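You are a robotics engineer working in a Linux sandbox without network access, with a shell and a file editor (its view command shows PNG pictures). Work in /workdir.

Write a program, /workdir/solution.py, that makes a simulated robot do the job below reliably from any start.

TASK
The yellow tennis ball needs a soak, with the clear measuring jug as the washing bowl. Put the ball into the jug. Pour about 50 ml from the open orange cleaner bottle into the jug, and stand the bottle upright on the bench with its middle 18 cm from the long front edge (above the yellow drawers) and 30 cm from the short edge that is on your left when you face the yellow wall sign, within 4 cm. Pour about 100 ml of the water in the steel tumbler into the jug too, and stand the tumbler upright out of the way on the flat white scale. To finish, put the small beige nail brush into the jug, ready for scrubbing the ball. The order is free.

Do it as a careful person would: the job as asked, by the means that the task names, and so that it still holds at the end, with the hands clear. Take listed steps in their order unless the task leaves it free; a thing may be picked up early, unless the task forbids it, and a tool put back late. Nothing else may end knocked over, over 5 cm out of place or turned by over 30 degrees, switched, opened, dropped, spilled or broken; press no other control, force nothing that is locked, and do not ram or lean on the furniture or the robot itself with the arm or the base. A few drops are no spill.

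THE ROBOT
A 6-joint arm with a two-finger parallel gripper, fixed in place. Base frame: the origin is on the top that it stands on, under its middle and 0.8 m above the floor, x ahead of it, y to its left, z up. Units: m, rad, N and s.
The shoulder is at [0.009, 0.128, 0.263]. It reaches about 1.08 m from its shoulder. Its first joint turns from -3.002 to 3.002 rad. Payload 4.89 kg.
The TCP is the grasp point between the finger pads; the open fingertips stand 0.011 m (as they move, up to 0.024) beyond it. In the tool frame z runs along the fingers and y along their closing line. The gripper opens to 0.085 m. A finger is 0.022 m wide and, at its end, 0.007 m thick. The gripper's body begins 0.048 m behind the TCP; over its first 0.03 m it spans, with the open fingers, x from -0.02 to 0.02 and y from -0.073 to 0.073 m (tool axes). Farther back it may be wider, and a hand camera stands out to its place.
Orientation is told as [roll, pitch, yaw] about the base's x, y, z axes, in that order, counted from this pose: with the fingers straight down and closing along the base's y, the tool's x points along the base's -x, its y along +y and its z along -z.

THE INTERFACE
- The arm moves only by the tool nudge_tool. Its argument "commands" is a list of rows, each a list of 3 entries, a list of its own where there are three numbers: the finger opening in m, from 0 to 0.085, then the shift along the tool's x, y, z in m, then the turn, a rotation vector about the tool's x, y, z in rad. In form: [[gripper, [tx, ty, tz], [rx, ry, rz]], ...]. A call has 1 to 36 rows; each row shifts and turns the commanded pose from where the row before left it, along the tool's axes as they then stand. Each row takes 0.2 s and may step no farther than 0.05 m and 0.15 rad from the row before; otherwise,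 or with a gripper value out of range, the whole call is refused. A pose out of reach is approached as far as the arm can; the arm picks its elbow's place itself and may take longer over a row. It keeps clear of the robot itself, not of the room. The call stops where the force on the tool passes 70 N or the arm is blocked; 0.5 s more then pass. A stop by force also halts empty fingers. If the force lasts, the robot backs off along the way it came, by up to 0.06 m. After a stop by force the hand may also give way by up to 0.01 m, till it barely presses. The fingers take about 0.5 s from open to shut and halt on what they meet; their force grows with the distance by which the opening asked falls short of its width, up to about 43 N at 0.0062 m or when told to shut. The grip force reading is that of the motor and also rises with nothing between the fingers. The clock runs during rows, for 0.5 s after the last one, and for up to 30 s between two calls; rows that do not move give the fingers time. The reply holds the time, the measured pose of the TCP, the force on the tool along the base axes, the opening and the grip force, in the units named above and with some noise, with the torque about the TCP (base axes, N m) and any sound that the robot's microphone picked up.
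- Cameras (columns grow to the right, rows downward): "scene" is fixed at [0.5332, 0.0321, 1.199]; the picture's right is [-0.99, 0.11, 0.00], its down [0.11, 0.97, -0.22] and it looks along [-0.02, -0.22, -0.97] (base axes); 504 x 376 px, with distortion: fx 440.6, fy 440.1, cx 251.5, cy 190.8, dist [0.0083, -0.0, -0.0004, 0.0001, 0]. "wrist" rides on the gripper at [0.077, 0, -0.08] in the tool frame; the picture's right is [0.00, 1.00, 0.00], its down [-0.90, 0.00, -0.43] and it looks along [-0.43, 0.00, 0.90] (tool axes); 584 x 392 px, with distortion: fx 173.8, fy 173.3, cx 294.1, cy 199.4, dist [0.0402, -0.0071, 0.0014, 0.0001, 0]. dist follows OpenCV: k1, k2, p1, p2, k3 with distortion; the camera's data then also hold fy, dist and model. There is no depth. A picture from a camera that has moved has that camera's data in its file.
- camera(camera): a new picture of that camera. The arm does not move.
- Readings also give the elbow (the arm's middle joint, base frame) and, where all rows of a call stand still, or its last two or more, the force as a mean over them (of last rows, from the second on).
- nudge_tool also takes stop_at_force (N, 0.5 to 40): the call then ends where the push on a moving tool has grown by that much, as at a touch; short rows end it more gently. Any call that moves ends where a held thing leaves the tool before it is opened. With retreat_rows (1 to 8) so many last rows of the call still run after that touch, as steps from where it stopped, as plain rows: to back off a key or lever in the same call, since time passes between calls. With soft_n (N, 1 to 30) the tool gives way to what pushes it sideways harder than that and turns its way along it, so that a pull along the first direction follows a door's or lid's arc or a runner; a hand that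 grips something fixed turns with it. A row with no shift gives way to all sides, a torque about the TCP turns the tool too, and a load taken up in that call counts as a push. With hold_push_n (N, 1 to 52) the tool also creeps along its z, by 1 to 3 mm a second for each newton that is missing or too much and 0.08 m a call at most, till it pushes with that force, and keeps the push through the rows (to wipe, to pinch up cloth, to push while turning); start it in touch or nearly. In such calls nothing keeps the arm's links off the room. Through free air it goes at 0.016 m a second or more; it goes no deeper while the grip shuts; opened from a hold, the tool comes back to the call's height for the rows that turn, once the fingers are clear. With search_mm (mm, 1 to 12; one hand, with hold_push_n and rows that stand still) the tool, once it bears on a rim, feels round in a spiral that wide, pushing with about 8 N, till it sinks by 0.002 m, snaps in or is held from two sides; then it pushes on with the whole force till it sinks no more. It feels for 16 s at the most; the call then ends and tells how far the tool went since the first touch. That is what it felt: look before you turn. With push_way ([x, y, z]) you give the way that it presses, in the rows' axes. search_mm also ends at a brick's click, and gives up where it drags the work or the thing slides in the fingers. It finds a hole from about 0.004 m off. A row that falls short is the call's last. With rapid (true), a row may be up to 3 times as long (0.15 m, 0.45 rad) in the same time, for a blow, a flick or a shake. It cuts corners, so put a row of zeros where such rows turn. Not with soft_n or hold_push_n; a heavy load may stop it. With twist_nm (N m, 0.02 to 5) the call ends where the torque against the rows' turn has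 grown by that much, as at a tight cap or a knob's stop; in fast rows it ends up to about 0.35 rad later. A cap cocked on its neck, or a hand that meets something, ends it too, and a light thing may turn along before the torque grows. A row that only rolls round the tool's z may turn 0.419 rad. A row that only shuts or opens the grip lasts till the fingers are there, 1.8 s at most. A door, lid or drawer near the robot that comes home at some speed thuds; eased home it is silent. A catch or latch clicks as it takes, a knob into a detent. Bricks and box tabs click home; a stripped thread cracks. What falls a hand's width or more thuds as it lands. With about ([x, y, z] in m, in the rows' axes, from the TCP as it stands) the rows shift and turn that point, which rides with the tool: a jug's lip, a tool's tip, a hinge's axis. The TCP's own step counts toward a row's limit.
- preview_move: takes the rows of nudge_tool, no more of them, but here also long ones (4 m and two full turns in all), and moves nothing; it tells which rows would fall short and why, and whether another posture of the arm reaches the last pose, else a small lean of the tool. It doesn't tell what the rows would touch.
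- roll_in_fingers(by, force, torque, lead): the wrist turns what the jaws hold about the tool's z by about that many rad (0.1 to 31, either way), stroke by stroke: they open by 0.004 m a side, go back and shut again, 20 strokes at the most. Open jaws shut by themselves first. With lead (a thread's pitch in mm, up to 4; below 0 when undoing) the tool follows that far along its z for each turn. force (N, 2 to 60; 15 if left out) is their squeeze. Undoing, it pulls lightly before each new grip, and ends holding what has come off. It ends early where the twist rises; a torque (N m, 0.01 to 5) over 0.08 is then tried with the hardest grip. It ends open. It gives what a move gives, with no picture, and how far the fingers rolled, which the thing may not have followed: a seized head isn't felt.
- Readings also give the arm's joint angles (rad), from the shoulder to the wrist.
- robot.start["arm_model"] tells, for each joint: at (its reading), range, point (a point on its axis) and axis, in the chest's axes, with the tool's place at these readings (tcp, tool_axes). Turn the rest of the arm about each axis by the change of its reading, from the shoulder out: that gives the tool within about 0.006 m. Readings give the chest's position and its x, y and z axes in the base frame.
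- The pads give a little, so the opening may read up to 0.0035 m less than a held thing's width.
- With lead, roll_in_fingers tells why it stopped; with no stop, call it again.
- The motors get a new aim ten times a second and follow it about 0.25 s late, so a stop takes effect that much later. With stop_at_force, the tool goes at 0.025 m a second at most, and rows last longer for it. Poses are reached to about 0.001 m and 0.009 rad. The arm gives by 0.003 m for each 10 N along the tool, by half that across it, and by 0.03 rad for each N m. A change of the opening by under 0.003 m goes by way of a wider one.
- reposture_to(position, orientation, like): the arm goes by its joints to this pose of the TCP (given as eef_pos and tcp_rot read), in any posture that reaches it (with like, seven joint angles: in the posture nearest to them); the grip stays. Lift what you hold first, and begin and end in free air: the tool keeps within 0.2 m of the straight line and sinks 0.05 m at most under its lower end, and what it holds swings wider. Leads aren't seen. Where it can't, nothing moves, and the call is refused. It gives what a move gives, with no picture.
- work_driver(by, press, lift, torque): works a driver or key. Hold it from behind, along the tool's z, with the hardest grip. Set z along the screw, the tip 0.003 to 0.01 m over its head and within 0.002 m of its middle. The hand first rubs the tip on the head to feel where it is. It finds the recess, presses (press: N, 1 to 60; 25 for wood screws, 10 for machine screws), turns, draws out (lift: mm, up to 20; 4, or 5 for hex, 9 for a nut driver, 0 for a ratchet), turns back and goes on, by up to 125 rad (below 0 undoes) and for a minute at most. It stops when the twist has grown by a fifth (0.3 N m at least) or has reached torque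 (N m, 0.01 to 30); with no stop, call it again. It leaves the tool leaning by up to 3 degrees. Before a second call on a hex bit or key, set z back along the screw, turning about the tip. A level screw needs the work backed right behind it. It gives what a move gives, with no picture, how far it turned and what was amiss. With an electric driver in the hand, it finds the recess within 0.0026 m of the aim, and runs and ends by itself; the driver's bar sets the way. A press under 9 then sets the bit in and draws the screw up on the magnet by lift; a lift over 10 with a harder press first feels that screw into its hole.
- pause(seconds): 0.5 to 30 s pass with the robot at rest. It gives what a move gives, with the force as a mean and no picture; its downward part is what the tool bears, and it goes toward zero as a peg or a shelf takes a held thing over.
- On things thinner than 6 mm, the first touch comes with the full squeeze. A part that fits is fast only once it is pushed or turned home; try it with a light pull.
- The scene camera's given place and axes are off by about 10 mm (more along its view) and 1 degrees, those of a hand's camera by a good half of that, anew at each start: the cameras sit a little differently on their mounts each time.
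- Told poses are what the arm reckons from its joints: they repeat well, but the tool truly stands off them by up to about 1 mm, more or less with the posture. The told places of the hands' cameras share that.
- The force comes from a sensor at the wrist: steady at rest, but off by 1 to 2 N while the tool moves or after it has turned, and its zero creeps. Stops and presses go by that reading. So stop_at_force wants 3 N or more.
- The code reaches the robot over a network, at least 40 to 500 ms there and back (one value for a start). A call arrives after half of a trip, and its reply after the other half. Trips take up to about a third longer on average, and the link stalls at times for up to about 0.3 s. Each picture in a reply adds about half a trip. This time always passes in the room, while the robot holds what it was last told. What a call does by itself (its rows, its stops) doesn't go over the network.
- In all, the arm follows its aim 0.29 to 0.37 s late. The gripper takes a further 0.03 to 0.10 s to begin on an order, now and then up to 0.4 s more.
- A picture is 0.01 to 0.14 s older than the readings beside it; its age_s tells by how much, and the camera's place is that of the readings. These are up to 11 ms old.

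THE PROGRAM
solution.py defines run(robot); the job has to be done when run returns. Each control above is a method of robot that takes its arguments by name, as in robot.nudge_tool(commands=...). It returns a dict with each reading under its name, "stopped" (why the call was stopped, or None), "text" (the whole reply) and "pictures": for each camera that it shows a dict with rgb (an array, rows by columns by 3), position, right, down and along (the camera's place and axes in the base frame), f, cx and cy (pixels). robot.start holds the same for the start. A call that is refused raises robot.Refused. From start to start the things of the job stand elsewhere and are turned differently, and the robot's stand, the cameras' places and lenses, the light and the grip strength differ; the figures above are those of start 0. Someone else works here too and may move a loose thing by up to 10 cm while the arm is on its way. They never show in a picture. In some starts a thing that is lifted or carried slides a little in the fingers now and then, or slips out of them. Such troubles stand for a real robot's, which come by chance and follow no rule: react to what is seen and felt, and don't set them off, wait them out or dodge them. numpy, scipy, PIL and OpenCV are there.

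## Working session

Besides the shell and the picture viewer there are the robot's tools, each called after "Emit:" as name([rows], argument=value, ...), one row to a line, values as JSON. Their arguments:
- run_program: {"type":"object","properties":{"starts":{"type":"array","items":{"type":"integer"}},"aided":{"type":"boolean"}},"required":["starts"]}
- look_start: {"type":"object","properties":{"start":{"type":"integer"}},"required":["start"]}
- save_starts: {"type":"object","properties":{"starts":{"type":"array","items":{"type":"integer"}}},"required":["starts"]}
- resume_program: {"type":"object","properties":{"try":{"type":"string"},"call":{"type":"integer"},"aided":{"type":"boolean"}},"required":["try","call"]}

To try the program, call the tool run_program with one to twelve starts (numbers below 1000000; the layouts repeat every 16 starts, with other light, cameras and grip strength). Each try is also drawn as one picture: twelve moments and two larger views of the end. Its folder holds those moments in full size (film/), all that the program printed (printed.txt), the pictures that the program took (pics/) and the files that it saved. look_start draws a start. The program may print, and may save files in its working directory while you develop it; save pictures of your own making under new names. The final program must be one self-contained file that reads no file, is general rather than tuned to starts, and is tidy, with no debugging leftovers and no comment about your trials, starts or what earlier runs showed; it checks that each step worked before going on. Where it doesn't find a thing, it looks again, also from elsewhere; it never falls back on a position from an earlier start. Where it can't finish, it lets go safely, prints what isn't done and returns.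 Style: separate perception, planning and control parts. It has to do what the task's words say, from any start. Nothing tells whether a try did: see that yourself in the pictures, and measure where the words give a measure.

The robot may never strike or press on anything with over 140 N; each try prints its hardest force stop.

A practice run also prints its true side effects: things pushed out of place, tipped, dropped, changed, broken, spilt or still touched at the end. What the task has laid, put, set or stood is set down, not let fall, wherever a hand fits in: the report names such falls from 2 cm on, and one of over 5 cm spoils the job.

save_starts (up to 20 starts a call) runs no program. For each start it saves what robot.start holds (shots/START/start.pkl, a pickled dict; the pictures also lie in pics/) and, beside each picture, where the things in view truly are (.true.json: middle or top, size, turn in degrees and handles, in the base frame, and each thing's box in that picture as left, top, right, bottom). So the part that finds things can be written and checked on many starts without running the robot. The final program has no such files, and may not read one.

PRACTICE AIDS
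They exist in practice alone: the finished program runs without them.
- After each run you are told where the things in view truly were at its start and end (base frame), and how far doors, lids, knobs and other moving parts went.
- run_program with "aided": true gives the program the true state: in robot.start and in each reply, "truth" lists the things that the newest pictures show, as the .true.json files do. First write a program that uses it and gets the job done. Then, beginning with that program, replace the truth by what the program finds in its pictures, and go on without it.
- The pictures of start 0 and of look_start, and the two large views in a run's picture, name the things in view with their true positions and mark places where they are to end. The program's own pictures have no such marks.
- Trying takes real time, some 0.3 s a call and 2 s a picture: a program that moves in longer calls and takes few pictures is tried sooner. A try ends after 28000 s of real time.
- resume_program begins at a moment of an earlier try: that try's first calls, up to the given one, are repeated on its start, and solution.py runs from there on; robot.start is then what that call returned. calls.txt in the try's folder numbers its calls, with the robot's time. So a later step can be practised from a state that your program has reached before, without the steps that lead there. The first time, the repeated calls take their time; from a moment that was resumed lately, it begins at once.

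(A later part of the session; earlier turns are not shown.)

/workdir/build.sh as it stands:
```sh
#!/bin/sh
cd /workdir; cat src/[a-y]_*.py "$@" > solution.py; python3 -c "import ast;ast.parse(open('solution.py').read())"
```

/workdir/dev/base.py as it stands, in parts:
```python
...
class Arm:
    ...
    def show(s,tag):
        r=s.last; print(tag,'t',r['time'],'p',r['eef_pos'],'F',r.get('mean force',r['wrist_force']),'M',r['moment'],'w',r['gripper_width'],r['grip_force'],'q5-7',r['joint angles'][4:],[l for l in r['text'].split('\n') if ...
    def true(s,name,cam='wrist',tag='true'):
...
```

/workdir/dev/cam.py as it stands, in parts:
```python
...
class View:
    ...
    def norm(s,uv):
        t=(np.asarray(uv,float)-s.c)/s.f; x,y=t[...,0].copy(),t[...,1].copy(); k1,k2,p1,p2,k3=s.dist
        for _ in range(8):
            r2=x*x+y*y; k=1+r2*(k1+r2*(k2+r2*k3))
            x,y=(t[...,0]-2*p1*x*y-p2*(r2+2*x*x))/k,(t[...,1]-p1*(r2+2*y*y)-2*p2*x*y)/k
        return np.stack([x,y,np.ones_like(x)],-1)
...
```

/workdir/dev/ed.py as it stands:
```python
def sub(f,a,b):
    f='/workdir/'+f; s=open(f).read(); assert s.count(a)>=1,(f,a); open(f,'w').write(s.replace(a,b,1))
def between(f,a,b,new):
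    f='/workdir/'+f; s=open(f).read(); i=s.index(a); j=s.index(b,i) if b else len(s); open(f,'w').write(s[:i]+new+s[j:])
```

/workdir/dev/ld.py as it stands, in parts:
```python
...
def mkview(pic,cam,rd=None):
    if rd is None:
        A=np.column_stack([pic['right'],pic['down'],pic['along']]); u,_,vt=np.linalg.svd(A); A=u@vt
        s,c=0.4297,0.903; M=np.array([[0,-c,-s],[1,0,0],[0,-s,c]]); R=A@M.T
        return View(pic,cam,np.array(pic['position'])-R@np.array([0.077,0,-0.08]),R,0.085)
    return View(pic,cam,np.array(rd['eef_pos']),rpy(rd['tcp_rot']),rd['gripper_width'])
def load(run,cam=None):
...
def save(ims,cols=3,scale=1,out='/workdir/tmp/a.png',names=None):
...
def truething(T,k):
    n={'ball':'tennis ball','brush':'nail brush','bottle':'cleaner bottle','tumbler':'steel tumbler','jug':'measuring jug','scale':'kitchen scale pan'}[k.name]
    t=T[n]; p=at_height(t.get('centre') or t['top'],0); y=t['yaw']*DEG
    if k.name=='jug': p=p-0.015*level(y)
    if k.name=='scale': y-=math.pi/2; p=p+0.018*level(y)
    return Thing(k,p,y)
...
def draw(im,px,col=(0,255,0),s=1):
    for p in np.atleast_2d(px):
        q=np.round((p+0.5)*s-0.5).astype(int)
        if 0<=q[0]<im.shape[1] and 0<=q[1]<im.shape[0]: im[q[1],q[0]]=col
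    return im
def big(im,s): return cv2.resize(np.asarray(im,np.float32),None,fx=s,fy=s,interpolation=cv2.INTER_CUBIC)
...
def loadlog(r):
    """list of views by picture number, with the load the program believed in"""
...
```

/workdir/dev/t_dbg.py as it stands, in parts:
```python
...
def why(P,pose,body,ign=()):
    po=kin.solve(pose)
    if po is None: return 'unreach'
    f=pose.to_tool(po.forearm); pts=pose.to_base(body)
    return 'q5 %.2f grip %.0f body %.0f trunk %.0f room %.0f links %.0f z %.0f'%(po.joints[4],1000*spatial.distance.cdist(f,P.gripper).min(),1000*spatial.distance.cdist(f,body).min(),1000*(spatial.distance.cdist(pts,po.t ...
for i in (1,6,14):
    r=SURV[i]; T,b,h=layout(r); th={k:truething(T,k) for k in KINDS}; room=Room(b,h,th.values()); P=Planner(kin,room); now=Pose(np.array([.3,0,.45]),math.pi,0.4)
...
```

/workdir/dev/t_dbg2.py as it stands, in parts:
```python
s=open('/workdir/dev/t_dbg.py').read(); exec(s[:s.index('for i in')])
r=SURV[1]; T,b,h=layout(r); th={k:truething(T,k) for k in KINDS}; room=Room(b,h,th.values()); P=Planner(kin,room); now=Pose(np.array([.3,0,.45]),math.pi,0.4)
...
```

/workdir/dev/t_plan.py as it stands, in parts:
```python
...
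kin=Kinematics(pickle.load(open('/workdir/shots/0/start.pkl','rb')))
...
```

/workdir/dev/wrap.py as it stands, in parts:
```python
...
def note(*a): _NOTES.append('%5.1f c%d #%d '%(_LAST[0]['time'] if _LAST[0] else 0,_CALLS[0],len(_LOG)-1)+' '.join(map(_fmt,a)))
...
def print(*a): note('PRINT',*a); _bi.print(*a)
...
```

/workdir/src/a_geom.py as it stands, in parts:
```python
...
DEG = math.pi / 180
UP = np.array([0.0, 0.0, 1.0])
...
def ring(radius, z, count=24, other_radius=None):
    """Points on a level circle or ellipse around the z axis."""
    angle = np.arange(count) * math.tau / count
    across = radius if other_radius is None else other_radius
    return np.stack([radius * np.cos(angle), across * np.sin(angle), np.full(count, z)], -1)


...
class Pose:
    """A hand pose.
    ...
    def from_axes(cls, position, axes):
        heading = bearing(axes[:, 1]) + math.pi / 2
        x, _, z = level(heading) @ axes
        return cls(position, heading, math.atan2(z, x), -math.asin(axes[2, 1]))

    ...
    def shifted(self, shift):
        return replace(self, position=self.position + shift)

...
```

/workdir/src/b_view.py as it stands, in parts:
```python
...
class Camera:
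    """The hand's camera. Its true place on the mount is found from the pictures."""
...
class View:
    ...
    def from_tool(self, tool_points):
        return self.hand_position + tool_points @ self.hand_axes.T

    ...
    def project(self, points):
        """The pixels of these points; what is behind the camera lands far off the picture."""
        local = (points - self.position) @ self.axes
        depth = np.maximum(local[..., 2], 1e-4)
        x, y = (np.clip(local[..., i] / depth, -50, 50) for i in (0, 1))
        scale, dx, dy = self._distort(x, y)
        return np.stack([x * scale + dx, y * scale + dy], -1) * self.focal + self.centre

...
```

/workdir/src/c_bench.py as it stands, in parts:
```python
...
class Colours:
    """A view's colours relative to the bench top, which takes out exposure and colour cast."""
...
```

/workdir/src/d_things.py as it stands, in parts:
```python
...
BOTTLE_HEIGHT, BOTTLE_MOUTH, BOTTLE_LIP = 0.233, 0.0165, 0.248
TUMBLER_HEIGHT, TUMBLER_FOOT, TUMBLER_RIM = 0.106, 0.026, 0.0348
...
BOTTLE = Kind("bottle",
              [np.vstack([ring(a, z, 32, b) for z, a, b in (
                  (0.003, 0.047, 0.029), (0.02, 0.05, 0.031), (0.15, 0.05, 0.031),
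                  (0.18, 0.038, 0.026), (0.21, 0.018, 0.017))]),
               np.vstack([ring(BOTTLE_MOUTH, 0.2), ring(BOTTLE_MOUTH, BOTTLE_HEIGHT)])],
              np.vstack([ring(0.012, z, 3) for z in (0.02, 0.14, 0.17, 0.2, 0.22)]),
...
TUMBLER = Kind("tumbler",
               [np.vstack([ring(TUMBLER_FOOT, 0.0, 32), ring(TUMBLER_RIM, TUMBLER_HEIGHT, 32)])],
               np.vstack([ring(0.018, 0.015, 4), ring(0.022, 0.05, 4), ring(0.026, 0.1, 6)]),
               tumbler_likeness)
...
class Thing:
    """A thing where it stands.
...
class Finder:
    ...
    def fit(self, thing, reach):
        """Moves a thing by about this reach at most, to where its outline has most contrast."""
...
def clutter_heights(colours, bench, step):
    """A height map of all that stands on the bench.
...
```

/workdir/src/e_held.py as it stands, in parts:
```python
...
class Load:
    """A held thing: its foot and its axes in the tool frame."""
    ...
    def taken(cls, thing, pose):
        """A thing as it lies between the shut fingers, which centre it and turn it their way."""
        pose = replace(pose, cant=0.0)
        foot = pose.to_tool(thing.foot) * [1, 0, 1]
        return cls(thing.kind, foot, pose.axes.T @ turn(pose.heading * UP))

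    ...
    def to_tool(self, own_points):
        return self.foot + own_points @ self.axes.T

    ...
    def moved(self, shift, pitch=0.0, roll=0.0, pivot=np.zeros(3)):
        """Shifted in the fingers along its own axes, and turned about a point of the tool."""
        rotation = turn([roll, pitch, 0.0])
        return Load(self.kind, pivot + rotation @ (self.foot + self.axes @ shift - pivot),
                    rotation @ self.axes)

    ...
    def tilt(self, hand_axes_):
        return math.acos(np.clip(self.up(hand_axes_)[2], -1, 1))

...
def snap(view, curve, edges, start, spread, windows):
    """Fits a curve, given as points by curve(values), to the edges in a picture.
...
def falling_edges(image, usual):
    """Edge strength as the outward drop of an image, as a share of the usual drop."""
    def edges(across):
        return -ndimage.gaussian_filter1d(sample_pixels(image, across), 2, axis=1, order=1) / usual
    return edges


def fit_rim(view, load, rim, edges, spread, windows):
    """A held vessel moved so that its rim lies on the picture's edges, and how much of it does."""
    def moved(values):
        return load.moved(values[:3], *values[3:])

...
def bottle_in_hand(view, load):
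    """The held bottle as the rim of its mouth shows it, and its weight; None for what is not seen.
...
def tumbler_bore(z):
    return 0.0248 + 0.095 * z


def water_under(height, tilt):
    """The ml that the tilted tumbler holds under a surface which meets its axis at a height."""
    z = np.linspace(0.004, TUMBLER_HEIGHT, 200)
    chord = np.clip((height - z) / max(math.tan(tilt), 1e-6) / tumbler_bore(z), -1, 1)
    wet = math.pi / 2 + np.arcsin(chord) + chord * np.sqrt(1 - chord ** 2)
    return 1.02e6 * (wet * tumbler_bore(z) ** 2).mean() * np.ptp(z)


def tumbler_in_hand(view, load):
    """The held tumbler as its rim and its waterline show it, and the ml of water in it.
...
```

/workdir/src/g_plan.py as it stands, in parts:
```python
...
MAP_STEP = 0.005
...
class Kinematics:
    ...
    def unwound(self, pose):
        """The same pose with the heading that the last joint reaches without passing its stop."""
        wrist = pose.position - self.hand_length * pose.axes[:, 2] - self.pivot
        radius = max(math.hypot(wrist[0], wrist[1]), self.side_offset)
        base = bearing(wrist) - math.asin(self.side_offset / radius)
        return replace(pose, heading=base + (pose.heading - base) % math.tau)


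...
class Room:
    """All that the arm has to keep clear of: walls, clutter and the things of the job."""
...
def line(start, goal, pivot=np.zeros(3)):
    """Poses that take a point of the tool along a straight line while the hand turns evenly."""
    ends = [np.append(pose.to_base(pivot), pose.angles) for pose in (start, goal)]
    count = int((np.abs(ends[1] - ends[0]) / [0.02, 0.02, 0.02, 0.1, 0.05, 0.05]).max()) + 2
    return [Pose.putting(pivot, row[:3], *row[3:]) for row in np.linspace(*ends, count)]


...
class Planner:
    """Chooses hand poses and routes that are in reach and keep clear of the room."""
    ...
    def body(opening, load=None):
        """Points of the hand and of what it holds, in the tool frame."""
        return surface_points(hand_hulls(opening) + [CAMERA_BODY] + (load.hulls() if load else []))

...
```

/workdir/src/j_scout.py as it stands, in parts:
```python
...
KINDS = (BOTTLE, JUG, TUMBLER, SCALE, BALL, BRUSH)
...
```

```bash
cd /workdir; cat runs/022_start1/notes.txt | cut -c1-150 | head -8; sed -n 1,22p runs/022_start1/calls.txt | cut -c1-100; echo; grep -v PRINT runs/022_start12/notes.txt | cut -c1-120 | tail -12; echo; cut -c1-125 runs/022_start15/notes.txt | sed -n 7,200p | grep -v "watch" | head -90
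```

```text
 40.3 c21 #10 PRINT Trying again, since the arm fell short.
 44.9 c24 #11 PRINT Trying again, since the arm fell short.
 49.4 c27 #12 PRINT Trying again, since the arm fell short.
 53.9 c30 #13 PRINT Trying again, since the arm fell short.
 58.4 c33 #14 PRINT Trying again, since the arm fell short.
 62.9 c36 #15 PRINT Trying again, since the arm fell short.
 67.4 c39 #16 PRINT Trying again, since the arm fell short.
 71.9 c42 #17 PRINT Trying again, since the arm fell short.
1 0.2 s camera
2 2.8 s nudge_tool
3 3.1 s camera
4 4.3 s camera
5 8.5 s nudge_tool
6 8.8 s camera
7 12.4 s nudge_tool
8 12.7 s camera
9 16.1 s nudge_tool
10 16.4 s camera
11 19.4 s nudge_tool
12 19.8 s camera
13 23.2 s nudge_tool
14 23.5 s camera
15 27.1 s nudge_tool
16 27.4 s camera
17 34.0 s nudge_tool
18 34.4 s camera
19 37.6 s nudge_tool
20 38.0 s camera
21 40.3 s nudge_tool
22 43.2 s pause

177.7 c81 #32 grasp brush [103.  15.  12.] [-4.5 19.5 34.4]
177.7 c81 #32 grasp brush [283.   0. -24.] [-4.5 19.5 36.8]
177.7 c81 #32 grasp brush [283.  30. -24.] [  4.5 -19.5  36.8]
177.7 c82 #33 grasp tumbler [180.  35.   0.] [ 0.  0. 77.]
177.7 c82 #33 grasp tumbler [200.  35.   0.] [ 0.  0. 77.]
177.7 c82 #33 grasp tumbler [220.  35.   0.] [ 0.  0. 77.]
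177.7 c82 #33 grasp tumbler [240.  35.   0.] [ 0.  0. 77.]
177.7 c82 #33 grasp tumbler [280.  35.   0.] [ 0.  0. 77.]
177.7 c82 #33 grasp tumbler [260.  35.   0.] [ 0.  0. 77.]
177.7 c82 #33 grasp tumbler [70. 35.  0.] [ 0.  0. 77.]
177.7 c82 #33 grasp tumbler [90. 35.  0.] [ 0.  0. 77.]
177.7 c82 #33 cpu 28.4

 41.8 c23 #11 grasp bottle [236.3  58.    0. ] [  1.7   2.5 148. ]
 64.7 c33 #15 width 0.0616 24.6
 71.8 c36 #16 track lean 57.9 tilt 0.8 [ -4.5   1.4 147.6] None 
 84.1 c41 #17 track lean 54.5 tilt 46.2 [ -4.9   1.5 147.2] None 
 87.1 c43 #18 track lean 47.9 tilt 55.5 [ -4.3   1.  147.4] None 
 93.7 c44 #18 PRINT Trying again, since the bottle has sagged in the fingers.
 93.7 c44 #18 set_down [300.   47.9   0. ] [0. 0. 0.] z 147
101.8 c48 #19 track lean 48.4 tilt 0.4 [ -1.3   1.2 151.7] None 
105.4 c50 #20 track lean 48.7 tilt 0.9 [ -0.4   0.9 155.5] None 
110.9 c52 #20 touch stopped in row 13: the force on the tool changed by as much as was ask [559.7 -74.6 157.8] [-0.3  0.3 -2.
117.4 c54 #20 grasp bottle [300.  58.   0.] [ -1.5   2.6 148. ]
132.1 c64 #24 width 0.0616 25
139.2 c67 #25 track lean 58.4 tilt 0.6 [ -1.6   1.  146.8] None 
151.3 c72 #26 track lean 54.4 tilt 45.5 [ -2.9   1.5 146.7] None 
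154.5 c74 #27 track lean 51.1 tilt 59.0 [ -3.    1.2 146.8] None 
157.7 c76 #28 track lean 50.9 tilt 75.7 [ -3.5   1.5 146.6] None 
159.8 c78 #29 track lean 51.0 tilt 82.1 [ -3.7   1.3 146.3] 369 
161.6 c80 #30 track lean 50.9 tilt 83.8 [ -3.7   1.4 146.2] 366 
163.4 c82 #31 track lean 50.8 tilt 86.0 [ -3.7   1.4 146.3] 363 
170.0 c86 #32 track lean 51.3 tilt 96.9 [ -2.9   1.1 146. ] None 
172.9 c88 #33 track lean 51.0 tilt 96.7 [ -3.3   1.2 146. ] None 
175.5 c90 #34 track lean 51.1 tilt 96.7 [ -3.1   1.3 146. ] None 
178.4 c92 #35 track lean 51.2 tilt 96.8 [ -3.    1.2 146. ] None 
178.4 c92 #35 ran 300 aim 96.09 got 96.81
181.5 c94 #36 track lean 50.9 tilt 83.5 [ -3.5   1.1 146.3] 400 
183.2 c96 #37 track lean 50.9 tilt 82.6 [ -3.5   1.3 146.1] 329 
184.9 c98 #38 track lean 50.9 tilt 80.9 [ -3.7   1.3 146.2] 332 
192.1 c102 #39 track lean 51.1 tilt 97.6 [ -3.2   1.4 146.3] None 
195.0 c104 #40 track lean 51.2 tilt 97.7 [ -3.1   1.5 146.3] None 
197.9 c106 #41 track lean 51.1 tilt 97.6 [ -3.3   1.4 146.3] None 
200.9 c108 #42 track lean 51.0 tilt 97.6 [ -3.3   1.4 146.3] None 
200.9 c108 #42 ran 300 aim 97.29 got 97.57
204.2 c110 #43 track lean 50.9 tilt 83.9 [ -3.6   1.3 146.5] 370 
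205.9 c112 #44 track lean 50.8 tilt 82.3 [ -3.4   1.3 146.4] 316 
207.7 c114 #45 track lean 50.7 tilt 81.0 [ -3.4   1.2 146.5] 321 
217.7 c116 #45 PRINT Poured about 48 ml of cleaner.
217.7 c116 #45 set_down [300.   50.7   0. ] [0. 0. 0.] z 147
224.6 c120 #46 track lean 50.8 tilt 0.3 [ -1.8   1.2 147.8] None 
228.1 c122 #47 track lean 50.6 tilt 0.4 [ -1.9   1.1 147.5] None 
233.9 c124 #47 touch stopped in row 15: the force on the tool changed by as much as was ask [925.7 -41.2 149. ] [ 0.6  1.2 -2
246.1 c132 #51 area cleaner_likeness 59.9
246.1 c132 #51 grasp tumbler [290.  35.   0.] [ 0.  0. 77.]
262.7 c142 #55 width 0.0664 23
270.4 c145 #56 track lean 35.0 tilt 0.3 [-0.  0. 77.] None 
279.8 c150 #57 track lean 35.0 tilt 4.1 [ 4.   0.4 75.1] None 
282.2 c152 #58 track lean 35.0 tilt 9.9 [ 4.   0.4 75.1] None LOST
284.7 c153 #58 PRINT Trying again, since the water does not show in the tumbler.
284.7 c153 #58 set_down [290.  35.   0.] [0. 0. 0.] z 75.1
292.2 c157 #59 track lean 35.0 tilt 0.3 [ 4.   0.4 75.1] None LOST
295.9 c159 #60 track lean 35.0 tilt 0.3 [ 4.   0.4 75.1] None LOST
299.7 c161 #60 touch stopped in row 2: the force on the tool changed by as much as was aske [436.3 -67.5  95.5] [-0.6  0.5 -2
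301.0 c162 #60 touch stopped in row 4: the force on the tool changed by as much as was aske [436.9 -68.5  95.4] [ 0.4  0.5 -2
302.3 c163 #60 touch stopped in row 4: the force on the tool changed by as much as was aske [436.8 -68.2  95.2] [ 0.  -0.9 -2
302.3 c163 #60 PRINT Trying again, since the tumbler was not felt to stand.
309.9 c166 #61 track lean 35.0 tilt 0.0 [ 4.   0.4 75.1] None LOST
317.4 c170 #62 track lean 35.0 tilt 3.6 [ 4.   0.4 75.1] None LOST
319.6 c172 #63 track lean 35.0 tilt 10.3 [ 4.   0.4 75.1] None LOST
322.2 c173 #63 PRINT Trying again, since the water does not show in the tumbler.
322.2 c173 #63 set_down [270.  35.   0.] [0. 0. 0.] z 75.1
329.6 c177 #64 track lean 35.0 tilt 0.2 [ 4.   0.4 75.1] None LOST
333.4 c179 #65 track lean 35.0 tilt 0.5 [ 4.   0.4 75.1] None LOST
336.6 c181 #65 touch stopped in row 2: the force on the tool changed by as much as was aske [435.4 -68.1  95.2] [-0.6  0.8 -2
338.0 c182 #65 touch stopped in row 4: the force on the tool changed by as much as was aske [435.5 -68.2  94.5] [-0.1 -1.2 -2
339.4 c183 #65 touch stopped in row 4: the force on the tool changed by as much as was aske [435.3 -67.8  94.4] [-0.1 -0.2 -1
339.4 c183 #65 PRINT Trying again, since the tumbler was not felt to stand.
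347.0 c186 #66 track lean 35.0 tilt 0.1 [ 4.   0.4 75.1] None LOST
354.8 c190 #67 track lean 35.0 tilt 4.1 [ 4.   0.4 75.1] None LOST
356.9 c192 #68 track lean 35.0 tilt 10.1 [ 4.   0.4 75.1] None LOST
359.5 c193 #68 PRINT Trying again, since the water does not show in the tumbler.
359.5 c193 #68 set_down [250.  35.   0.] [0. 0. 0.] z 75.1
367.2 c197 #69 track lean 35.0 tilt 0.3 [ 4.   0.4 75.1] None LOST
371.0 c199 #70 track lean 35.0 tilt 0.3 [ 4.   0.4 75.1] None LOST
374.3 c201 #70 touch stopped in row 3: the force on the tool changed by as much as was aske [434.  -68.3  93.7] [-0.4 -0.3 -2
375.6 c202 #70 touch stopped in row 4: the force on the tool changed by as much as was aske [434.  -68.4  93.6] [ 0.4  0.  -2
376.8 c203 #70 touch stopped in row 3: the force on the tool changed by as much as was aske [433.9 -68.6  93.8] [ 0.7  0.  -2
376.8 c203 #70 PRINT Trying again, since the tumbler was not felt to stand.
384.3 c206 #71 track lean 35.0 tilt 0.3 [ 4.   0.4 75.1] None LOST
392.1 c210 #72 track lean 35.0 tilt 3.7 [ 4.   0.4 75.1] None LOST
394.3 c212 #73 track lean 35.0 tilt 10.2 [ 4.   0.4 75.1] None LOST
396.9 c213 #73 PRINT Trying again, since the jug does not show where it was.
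422.9 c226 #79 found jug [717.8 -39.6] 90 0.394 5
422.9 c227 #80 track lean 35.0 tilt 23.0 [ 4.   0.4 75.1] None LOST
430.2 c231 #81 track lean 35.0 tilt 4.0 [ 4.   0.4 75.1] None LOST
432.4 c233 #82 track lean 35.0 tilt 10.2 [ 4.   0.4 75.1] None LOST
435.0 c234 #82 PRINT Trying again, since the water does not show in the tumbler.
443.0 c238 #84 set_down [260.  35.   0.] [0. 0. 0.] z 93.1
450.8 c240 #85 track lean 35.0 tilt 0.2 [-5.8  0.1 83. ] None 
454.6 c242 #86 track lean 35.0 tilt 0.4 [-5.8  0.1 83. ] None LOST
459.9 c244 #86 touch stopped in row 13: the force on the tool changed by as much as was ask [ 350.1 -508.6  105.9] [ 0.6 -1. 
469.1 c249 #88 PRINT Trying again, since the tumbler does not show where it was.
```

```bash
cd /workdir && python3 - <<'E'
exec(open('/workdir/dev/ld.py').read())
V,b=loadlog('022_start15'); ims=[]; names=[]
for k in (55,56,57,58,60,85):
    v=V[k]; im=v.rgb.copy()*1.4
    t=v.truth['steel tumbler']; c=(np.array(t['centre'])-v.hand_position)@v.hand_axes
    if v.load:
        draw(im,v.project(v.from_tool(v.load.to_tool(ring(TUMBLER_RIM,TUMBLER_HEIGHT,90)))))
        print(k,'true centre in own frame of belief',((c-v.load.foot)@v.load.axes*1000).round(1),t['tilt'],v.reading['gripper_width'])
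    ims.append(im[:,80:500]); names.append(k)
save(ims,3,names=names)
for k in list(range(26,46)): print(k,V[k].truth['cleaner bottle']['tilt'],end='; ')
E
```

```text
56 true centre in own frame of belief [15.6  7.8 26.4] 8 0.0688
57 true centre in own frame of belief [16.8  6.9 26.6] 10 0.0688
58 true centre in own frame of belief [20.4  7.5 24.2] 13 0.0688
60 true centre in own frame of belief [20.5  7.8 23.7] 8 0.0688
85 true centre in own frame of belief [27.   0.  41.9] 5 0.0616
26 45; 27 59; 28 76; 29 82; 30 84; 31 86; 32 97; 33 97; 34 97; 35 97; 36 84; 37 83; 38 81; 39 97; 40 97; 41 97; 42 97; 43 84; 44 82; 45 81; 
```

View /workdir/tmp/a.png

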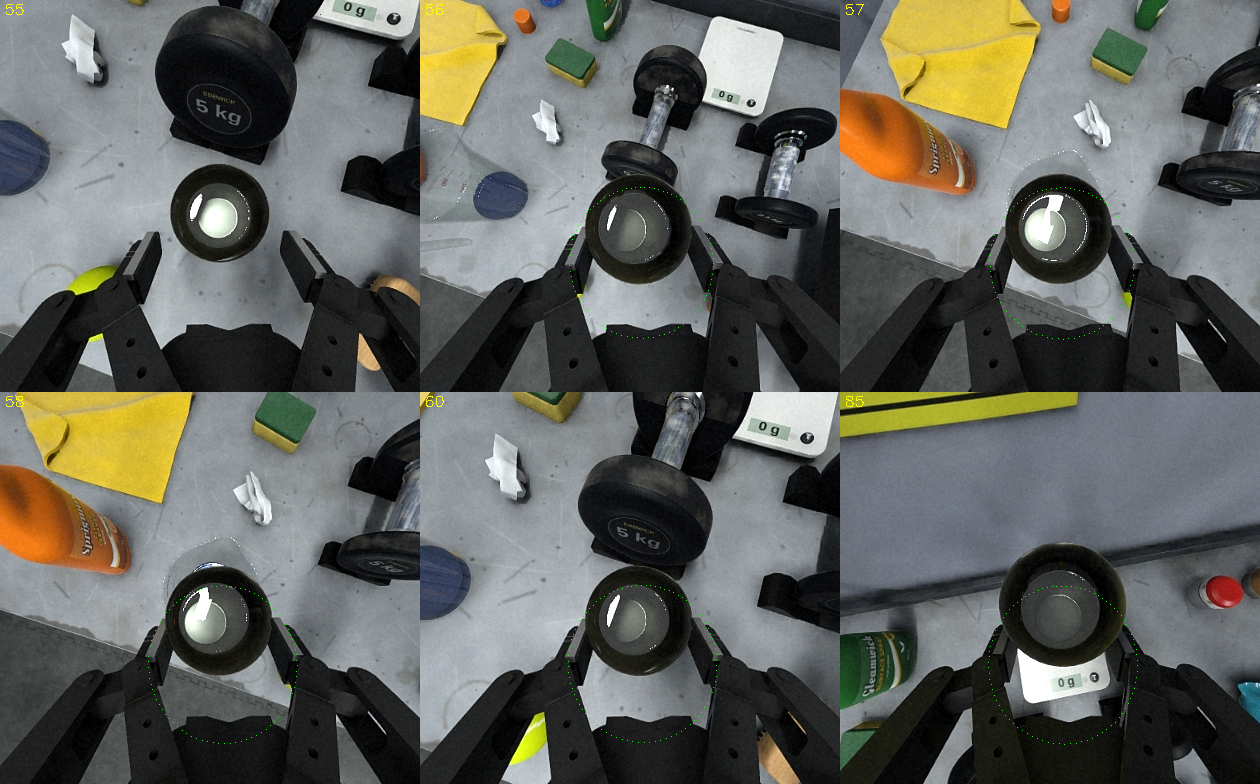

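```bash
cd /workdir && python3 - <<'E'
exec(open('dev/ed.py').read())
between('src/e_held.py',"def tumbler_in_hand",None,'''def tumbler_in_hand(view, load):
    """The held tumbler, and the ml of water in it; None for what is not seen.

    Its rim gives its place, and the level waterline gives its lean.
    """
    rim = np.roll(ring(TUMBLER_RIM, TUMBLER_HEIGHT, 120), 27, 0)[:55]  # not before the fingers
    light = np.log(cv2.GaussianBlur(view.rgb.mean(-1), (0, 0), 0.7) + 10)
    edges = falling_edges(-light, 0.05)
    best, top = None, 0.5
    for down, out in product((0, 0.012, 0.024), (0, 0.012, -0.012, 0.024)):
        found, share = fit_rim(view, load.moved(np.array([out, 0, -down])), rim, edges,
                               (0.003, 0.002, 0.004, 0.001, 0.001), (14, 8, 4, 2))
        share -= 3 * np.linalg.norm(found.foot - load.foot)
        if share > top:
            best, top = found, share
        if top > 0.8:
            break
    if best is None or best.tilt(view.hand_axes) > 42 * DEG:
        return best, None
    return fit_waterline(view, best, falling_edges(light, 0.04))


def fit_waterline(view, load, edges):
    """The tumbler turned about its rim so that its waterline fits, and the ml under that line."""
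    def leaning(values):
        return load.moved(np.zeros(3), *values[1:], load.to_tool(TUMBLER_HEIGHT * UP))

    def waterline(values):
        up, circle = leaning(values).up(view.hand_axes), ring(1, 0, 72)
        rise = circle @ up / up[2]
        z = (values[0] - tumbler_bore(0) * rise) / (1 + (tumbler_bore(1) - tumbler_bore(0)) * rise)
        z = np.clip(z, 0.004, TUMBLER_HEIGHT)[:, None]
        return view.from_tool(leaning(values).to_tool(circle * tumbler_bore(z) + z * UP))

    for pitch, window in ((0, 5), (0, 12), (0.15, 10), (-0.15, 10)):
        fits = [snap(view, waterline, edges, np.array([height, pitch, 0]),
                     np.array([0.01, 0.05, 0.04]), (window, 3, 2))
                for height in np.arange(0.025, 0.09, 0.012)]
        values, share = max(fits, key=lambda fit: fit[1] * (fit[0][0] > 0.018))
        if share > 0.82:
            return leaning(values), water_under(values[0], leaning(values).tilt(view.hand_axes))
    return load, None
''')
E
cat > dev/t_tum2.py <<'E'
exec(open('/workdir/dev/ld.py').read())
L0=Load.taken(Thing(TUMBLER,np.array([0,0,0.])),Pose(np.array([0,0,.077]),0,35*DEG))
for r in sys.argv[1:]:
    V,b=loadlog(r); L=None; o=[]; t0=time.time(); n=0
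    for k,v in enumerate(V):
        if not(v.load and v.load.kind is TUMBLER): L=None; continue
        t=v.truth.get('steel tumbler')
        M,x=tumbler_in_hand(v,L or L0); L=M or L or L0; n+=1
        e=(L.to_tool(.053*UP)-(np.array(t['centre'])-v.hand_position)@v.hand_axes)*1000
        o.append('%d:%.1f/%d e%.0f %s%s'%(k,L.tilt(v.hand_axes)/DEG,t['tilt'],np.linalg.norm(e),'-' if x is None else '%.0f'%x,'' if M else '!'))
    print(r,' | '.join(o),'%.2fs'%((time.time()-t0)/max(n,1)),flush=True)
E
export OMP_NUM_THREADS=1; python3 dev/t_tum2.py 022_start15 022_start13 022_start8 022_start3 & python3 dev/t_tum2.py 022_start10 022_start6 019_start2 019_start5 019_start13; wait
```

```text
022_start10 39:0.2/0 e1 153 | 40:4.9/4 e1 152 | 41:10.0/9 e1 155 | 42:70.5/69 e2 - | 43:70.5/69 e2 - | 44:35.3/35 e2 59 | 45:29.7/30 e2 60 | 46:0.9/0 e1 49 | 47:23.2/23 e2 62 | 48:0.8/0 e3 64 | 49:0.3/0 e2 63 0.15s
022_start6 40:1.6/1 e2 160 | 41:4.8/4 e2 157 | 42:10.2/10 e2 156 | 43:70.0/70 e7 - | 44:70.0/70 e10 - | 45:70.0/70 e9 - | 46:38.2/36 e7 61 | 47:30.0/29 e2 57 | 48:0.8/1 e2 58 | 49:10.1/10 e2 55 | 50:1.0/1 e2 58 | 51:0.4/1 e1 58 0.21s
019_start2 40:0.3/1 e1 155 | 41:10.1/10 e1 156 | 42:20.2/20 e0 156 | 43:70.0/70 e1 - | 44:70.0/70 e1 - | 45:70.0/70 e1 - | 46:38.1/36 e5 62 | 47:29.0/30 e1 58 | 48:2.5/2 e1 59 | 49:2.4/2 e1 59 | 50:22.9/23 e1 61 | 51:22.8/23 e1 59 | 52:21.9/22 e2 62 | 53:2.5/2 e1 60 | 54:2.5/2 e1 60 | 55:4.3/4 e1 59 0.26s
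022_start15 56:4.0/8 e4 166 | 57:6.9/10 e3 160 | 58:11.5/13 e3 157 | 59:5.8/8 e3 155 | 60:5.3/8 e5 164 | 61:2.3/0 e4 149 | 62:1.9/4 e3 151 | 63:8.8/11 e3 154 | 64:1.6/2 e2 154 | 65:2.9/4 e4 149 | 66:7.6/5 e9 175 | 67:19.0/10 e11 168 | 68:24.9/16 e11 - | 69:12.5/6 e4 161 | 70:9.7/6 e3 159 | 71:18.2/6 e13 176 | 72:23.1/13 e7 158 | 73:29.5/19 e10 - | 74:17.9/9 e5 157 | 75:41.2/28 e16 - | 76:41.0/28 e6 - | 77:41.1/28 e7 - | 78:41.0/28 e5 - | 79:41.0/28 e5 - | 80:41.0/28 e5 - | 81:19.8/9 e5 150 | 82:22.8/15 e4 166 | 83:9.6/5 e3 152 | 84:30.5/28 e1 153 | 85:3.4/5 e2 156 | 86:1.5/6 e2 157 0.43s
019_start5 39:0.7/1 e3 157 | 40:10.4/9 e3 156 | 41:20.5/19 e2 156 | 42:70.0/68 e4 - | 43:70.0/68 e4 - | 44:35.6/35 e2 67 | 45:29.2/29 e2 65 | 46:4.7/5 e1 67 | 47:4.8/5 e1 67 | 48:22.1/21 e2 67 | 49:22.3/22 e1 65 | 50:21.0/22 e1 64 | 51:6.0/6 e0 65 | 52:6.0/6 e0 65 | 53:22.2/22 e1 68 | 54:21.9/22 e1 65 | 55:20.8/21 e1 65 | 56:5.9/6 e1 65 | 57:5.9/6 e1 65 | 58:4.8/5 e0 65 0.23s
022_start13 47:0.8/0 e1 156 | 48:4.5/4 e1 157 | 49:10.3/10 e1 157 | 50:69.5/69 e7 - | 51:69.5/69 e5 - | 52:69.5/69 e5 - | 53:37.5/36 e4 67 | 54:29.7/29 e2 65 | 55:1.3/1 e1 64 | 56:9.9/10 e2 63 | 57:1.5/1 e1 64 | 58:0.9/0 e1 63 0.16s
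022_start8 39:1.0/1 e2 161 | 40:5.2/4 e2 161 | 41:10.5/10 e1 155 | 42:70.1/69 e1 - | 43:70.1/69 e1 - | 44:36.9/36 e1 62 | 45:30.4/30 e1 63 | 46:0.2/1 e2 - | 47:10.5/10 e2 65 | 48:0.7/1 e1 65 | 49:0.7/1 e1 64 0.25s
019_start13 70:1.2/1 e1 156 | 71:10.4/10 e0 157 | 72:21.6/20 e0 158 | 73:70.8/70 e4 - | 74:70.8/70 e7 - | 75:70.8/70 e7 - | 76:38.1/36 e6 58 | 77:30.6/30 e1 56 | 78:0.9/0 e2 56 | 79:0.9/0 e2 56 | 80:23.5/23 e1 55 | 81:23.4/24 e1 54 | 82:20.6/23 e6 49 | 83:1.2/0 e2 54 | 84:1.0/0 e2 54 | 85:0.8/1 e1 55 0.27s
022_start3 47:1.1/1 e1 156 | 48:4.2/3 e2 155 | 49:9.9/9 e2 154 | 50:70.3/69 e1 - | 51:70.3/69 e1 - | 52:70.3/69 e1 - | 53:34.4/34 e1 65 | 54:30.4/30 e1 63 | 55:0.4/1 e2 136 | 56:23.3/23 e1 62 | 57:23.3/23 e1 62 | 58:22.7/22 e1 63 | 59:22.8/23 e2 62 | 60:22.0/23 e2 61 | 61:21.9/23 e2 62 | 62:9.4/10 e1 63 | 63:1.3/1 e2 62 | 64:0.7/1 e2 62 0.21s
```

```bash
cd /workdir && for s in 13 8 12 3 10 6; do echo "start $s: $(grep -E 'track|ran' runs/022_start$s/notes.txt | head -19 | grep -v 'None' | awk '{if($4=="ran")printf "[aim %s got %s] ",$7,$9; else printf "%s/%s:%s ",$6,$8,$NF}')"; done; python3 - <<'E'
exec(open('/workdir/dev/ld.py').read())
ims=[]; names=[]
for r,ks in (('022_start15',(29,31,37,38,44)),('022_start13',None),('022_start3',None)):
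    V,b=loadlog(r)
    if ks is None:
        ks=[k for k,v in enumerate(V) if v.load and v.load.kind is BOTTLE and 80<v.truth['cleaner bottle']['tilt']<87]; ks=[ks[0],ks[2]]+ks[3:6]
    for k in ks:
        v=V[k]; L,x=bottle_in_hand(v,v.load)
        c=v.project(v.from_tool(L.to_tool(BOTTLE_HEIGHT*UP))).round().astype(int); h=np.array([75,65]); o=c-h; o[1]=max(o[1],0)
        im=big(v.rgb[o[1]:o[1]+130,o[0]:o[0]+150],2)*1.6
        off=np.array([.04,.035,.03,.025,.02]); sh=np.column_stack([off,0*off,0.2473-off/.541])
        for d in (-5,5): draw(im,v.project(v.from_tool(L.to_tool(sh)))-o+[d,0],(0,255,0),2)
        draw(im,v.project(v.from_tool(L.to_tool(ring(BOTTLE_MOUTH,BOTTLE_HEIGHT,60))))-o,(0,255,0),2)
        t=v.truth['cleaner bottle']; e=((np.array(t['centre'])-v.hand_position)@v.hand_axes-L.foot)@L.axes*1000
        ims.append(im); names.append('%d %.1f %s %s'%(k,L.tilt(v.hand_axes)/DEG,x and round(x),e.round(0)))
save(ims,5,names=names)
E
```

```text
start 13: 58.0/81.7:383 58.0/84.2:388 58.0/85.7:390 [aim 95.04 got 95.15] 57.9/82.3:356 58.0/81.2:350 
start 8: 58.2/81.8:383 58.1/83.9:389 58.2/86.1:389 [aim 94.96 got 95.03] 58.0/83.8:406 58.0/82.7:341 58.1/81.0:336 35.3/1.3:156 35.3/4.0:156 35.1/9.9:155 
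start 12: 58.1/82.4:385 58.1/83.9:383 58.0/85.8:387 [aim 95.18 got 95.31] 58.0/84.1:450 57.9/82.4:332 57.8/80.7:329 
start 3: 58.5/82.3:389 58.6/83.9:387 58.5/86.0:388 [aim 95.04 got 94.93] 58.4/83.9:374 58.4/82.7:351 58.4/81.1:352 
start 10: 57.9/82.2:384 57.9/83.9:383 57.8/86.0:390 [aim 95.18 got 95.64] 57.8/83.4:335 57.8/82.6:338 57.9/81.1:335 35.2/0.0:154 36.4/5.0:152 36.2/10.1:154 
start 6: 58.3/82.1:385 58.2/83.8:382 58.2/86.2:390 [aim 95.18 got 95.52] 58.2/84.0:440 58.1/82.4:333 58.1/81.2:331 35.4/0.5:155 35.8/4.4:156 
```

View /workdir/tmp/a.png

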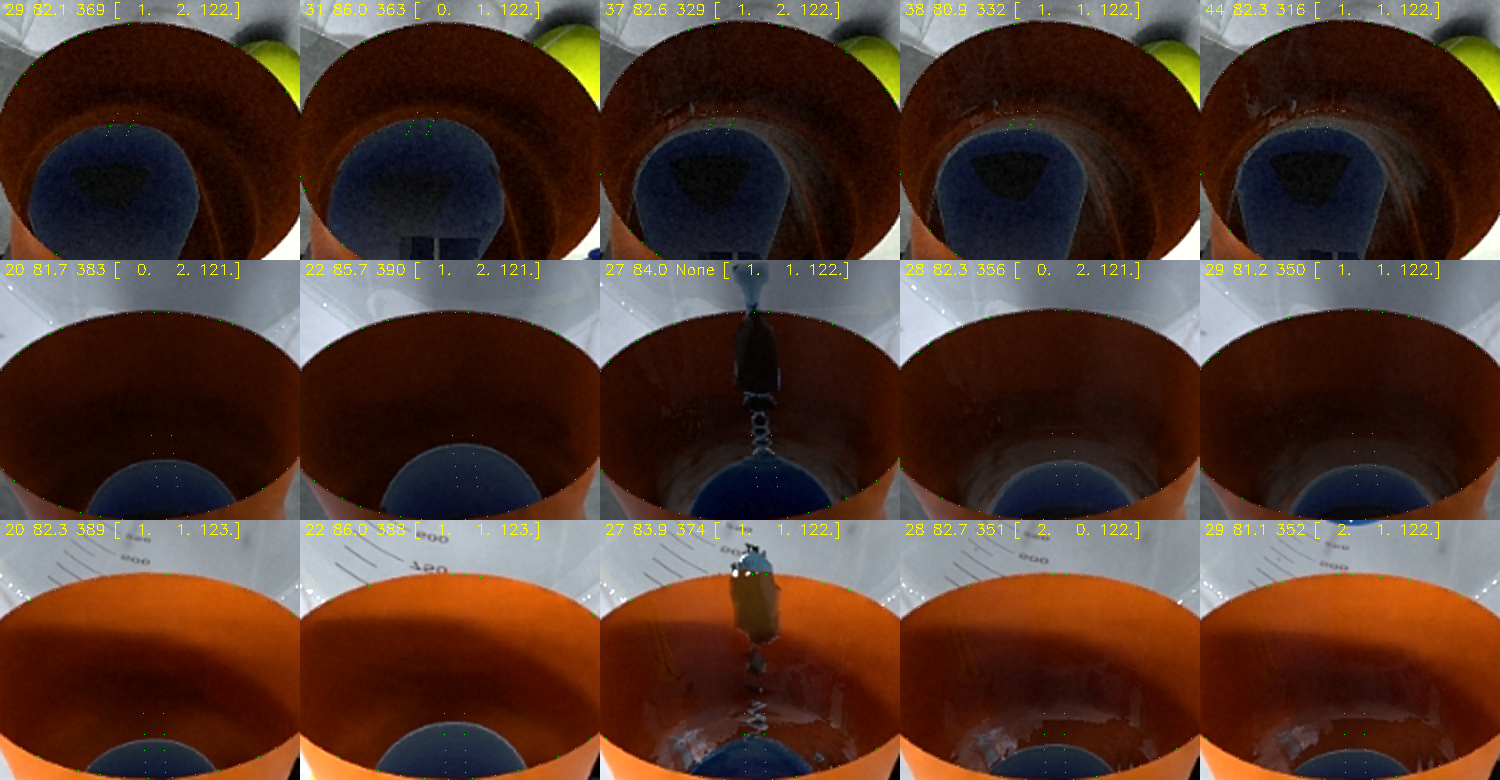

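```bash
cd /workdir && cat > dev/t_dbg3.py <<'E'
s=open('/workdir/dev/t_dbg.py').read(); exec(s[:s.index('for i in')])
V,b=loadlog('022_start12'); th={k:truething(V[0].truth|V[1].truth|V[5].truth|V[7].truth|V[-1].truth,k) for k in KINDS}
C=[Colours(v,b) for v in V[:11]]; h=clutter_heights(C,b,MAP_STEP)
th0=dict(th); th0[BOTTLE]=Thing(BOTTLE,np.array([.6,-.08,0]),math.pi/2)
room=Room(b,h,th0.values()); room.note(th[BOTTLE]); P=Planner(kin,room)
v=V[-1]; now=kin.unwound(Pose.from_axes(v.hand_position,v.hand_axes)); body=P.body(.085); print(now.position,now.angles/DEG,v.reading['joint angles'])
for dz in (0,.03,.06,.09): print(why(P,now.shifted(dz*UP),body))
E
python3 dev/t_dbg3.py; grep -n "set_down" runs/022_start12/notes.txt; python3 - <<'E'
import pickle,numpy as np
L=pickle.load(open('/workdir/runs/022_start1/log.pkl','rb'))
for k in (0,1,8,9,10,11,12): r=L[k][2]['reading']; print(k,r['eef_pos'],r['tcp_rot'],r['joint angles'])
E
```

```text
[ 0.9401 -0.1515  0.3187] [69.79456109 52.4836121   0.24424973] [-0.539, 1.121, 0.0, 0.342, 1.22, 0.679, 1.269]
unreach
unreach
unreach
unreach
30:137.6 c67 #28 set_down [70.  57.8  0. ] [0. 0. 0.] z 147
0 [0.4866, -0.0097, 0.3991] [0.0, 0.002, 0.0] [-0.34, -0.201, 0.0, 1.869, 1.667, 1.573, -0.342]
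1 [0.3846, -0.0093, 0.4611] [0.0, 0.435, 0.002] [-0.34, -0.182, 0.0, 1.651, 1.058, 1.712, -0.312]
8 [0.5004, 0.3456, 0.4711] [-0.004, -0.003, -0.7] [0.426, 0.126, 0.0, 1.372, 1.497, 1.576, 1.126]
9 [0.1762, 0.5976, 0.3897] [-0.003, 0.663, 2.089] [1.328, 0.59, 0.0, 0.946, 1.025, 2.012, -0.646]
10 [0.0245, 0.3902, 0.3889] [-0.007, 0.665, 2.442] [1.606, 0.033, 0.0, 1.696, 1.251, 2.051, -0.719]
11 [0.1672, 0.3044, 0.373] [0.007, 0.662, 2.634] [1.267, -0.302, 0.0, 2.1, 1.634, 2.215, -1.311]
12 [0.167, 0.3044, 0.3743] [0.007, 0.662, 2.634] [1.267, -0.302, 0.0, 2.098, 1.632, 2.215, -1.311]
```

```bash
cd /workdir && cat > dev/x4.py <<'E'


def run(robot):
    print(robot.start['text'][:900])
    for sh,ro in (([0,0,-.04],[0,0,0]),([0,0,.04],[0,0,0]),([.04,0,0],[0,0,0]),([-.04,0,0],[0,0,0]),([0,.04,0],[0,0,0]),([0,-.04,0],[0,0,0]),([0,0,0],[0,.1,0]),([0,0,0],[0,-.1,0]),([0,0,0],[0,0,.1]),([0,0,0],[0,0,-.1])):
        print(sh,ro,robot.preview_move(commands=[[.085,sh,ro]])['text'][:110])
E
./build.sh dev/x4.py
```

```text
(no output)
```

Emit:
resume_program(try="022_start1", call=21, aided=true)

```text
start 1: the program ran to its end; ended at 44 s after 10 calls; force stops 0; side effects: none; picture: runs/023_start1/film.png
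truly, at the start (base frame, m): tennis ball middle [0.411, 0.503, 0.033], turned 145.0 degrees; measuring jug middle [0.569, 0.519, 0.073], turned 135.0 degrees; cleaner bottle middle [0.467, 0.375, 0.124], turned 102.0 degrees; cleaning bench top top [0.58, 0.24, 0.0], turned 135.0 degrees; steel tumbler middle [0.226, 0.237, 0.053], turned -175.0 degrees; kitchen scale pan top [0.649, -0.083, 0.018], turned -135.0 degrees; nail brush middle [0.313, 0.445, 0.017], turned 79.0 degrees; short two and a half kilo dumbbell middle [0.382, 0.014, 0.059], turned -135.0 degrees; short five kilo dumbbell middle [0.552, 0.184, 0.073], turned -135.0 degrees; kitchen scale tare button middle [0.537, -0.049, 0.019], slid to -0.0 (shut 0.0, open 0.002); kitchen scale middle [0.636, -0.071, 0.009], turned -135.0 degrees; spray bottle trigger middle [0.851, 0.167, 0.225], turned to -0.0 degrees (shut 0.0, open 20.0)
truly, at the end (base frame, m): tennis ball middle [0.411, 0.503, 0.033], turned 145.0 degrees; measuring jug middle [0.569, 0.519, 0.073], turned 135.0 degrees; cleaner bottle middle [0.467, 0.375, 0.124], turned 102.0 degrees; cleaning bench top top [0.58, 0.24, 0.0], turned 135.0 degrees; steel tumbler middle [0.226, 0.237, 0.053], turned -175.0 degrees; kitchen scale pan top [0.649, -0.083, 0.018], turned -135.0 degrees; nail brush middle [0.313, 0.445, 0.017], turned 79.0 degrees
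truly, parts that move: kitchen scale tare button slides from 0 (shut) to 2 (open) mm: -0 at the start, -0 to -0 on the way, -0 at the end; spray bottle trigger turns from 0 (shut) to 20 (open) degrees: -0 at the start, -0 to -0 on the way, -0 at the end; bench wipes pack lid turns from 0 (shut) to 150 (open) degrees: -0 at the start, -0 to -0 on the way, -0 at the end; dial turns from 0 (shut) to 355 (open) degrees: 0 at the start, 0 to 0 on the way, 0 at the end
time: 40.3
eef_pos: [0.1669, 0.3046, 0.3733]
tcp_rot: [0.007, 0.66, 2.636]
wrist_force: [4.4, -0.4, 2.0]
moment: [0.15, 0.59, -0.06]
gripper_width: 0.0851
grip_force: 0.0
joint angles: [1.267, -0.302, 0.0, 2.1, 1.634, 2.213, -1.311]
elbow: [0.0151, -0.118, 0.6691]
out of reach, approached as far as the arm can: row 6 (row 6: the arm would meet the robot's body; short by 0.014 m and 0.017 rad)
joints allow a turn about the tool's z of: [4.363, -1.745]
chest position: [-0.0001, 0.0, 0.2631]
chest axes: [[1.0, 0.0, 0.0], [0.0, 1.0, 0.0], [0.0, 0.0, 1.0]]
[0, 0, -0.04] [0, 0, 0] every row is in reach
[0, 0, 0.04] [0, 0, 0] would fall short: row 1 (row 1: the arm would meet the robot's body; short by 0.039 m and 0.0 rad; no clear po
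[0.04, 0, 0] [0, 0, 0] would fall short: row 1 (row 1: the arm would meet the robot's body; short by 0.04 m and 0.0 rad; no clear pos
[-0.04, 0, 0] [0, 0, 0] every row is in reach
[0, 0.04, 0] [0, 0, 0] would fall short: row 1 (row 1: the arm would meet the robot's body; short by 0.04 m and 0.0 rad; no clear pos
[0, -0.04, 0] [0, 0, 0] every row is in reach
[0, 0, 0] [0, 0.1, 0] every row is in reach
[0, 0, 0] [0, -0.1, 0] would fall short: row 1 (row 1: the arm would meet the robot's body; short by 0.0 m and 0.105 rad; no clear po
[0, 0, 0] [0, 0, 0.1] every row is in reach
[0, 0, 0] [0, 0, -0.1] every row is in reach
```

```bash
cd /workdir && ls shots | tr '\n' ' '; python3 - <<'E'
exec(open('/workdir/dev/ld.py').read())
ims=[];names=[]
for s in (0,1,2,5,8,12):
    S=pickle.load(open(f'/workdir/shots/{s}/start.pkl','rb')); p=S['pictures']['scene']; im=np.array(p['rgb']).astype(np.float32)
    v=mkview(p,Camera()); print(s,np.round(p['position'],2),S['joint angles'])
    for z in (0,): 
        for x in np.arange(-.3,.21,.1):
            for y in np.arange(-.3,.21,.1): 
                q=v.project(np.array([x,y,0.02])); cv2.circle(im,tuple(int(a) for a in q),1 if abs(x)+abs(y)>.01 else 3,(0,255,0),-1)
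    ims.append(im); names.append(s)
save(ims,3,names=names)
E
```

```text
0 1 10 11 12 13 14 15 2 3 4 5 6 7 8 9 0 [0.53 0.03 1.2 ] [0.379, 0.124, 0.0, 1.405, 1.529, 1.569, 0.379]
1 [0.47 0.28 1.21] [-0.34, -0.201, 0.0, 1.869, 1.667, 1.573, -0.342]
2 [ 0.69 -0.03  1.52] [-0.812, 0.161, 0.0, 1.513, 1.674, 1.571, -0.813]
5 [ 0.86 -0.37  1.16] [0.375, 0.098, 0.0, 1.403, 1.501, 1.571, 0.374]
8 [ 0.76 -0.37  1.13] [0.0, 0.079, 0.0, 1.513, 1.59, 1.571, 0.0]
12 [ 0.67 -0.18  1.52] [-0.97, 0.112, 0.0, 1.627, 1.738, 1.571, -0.97]
```

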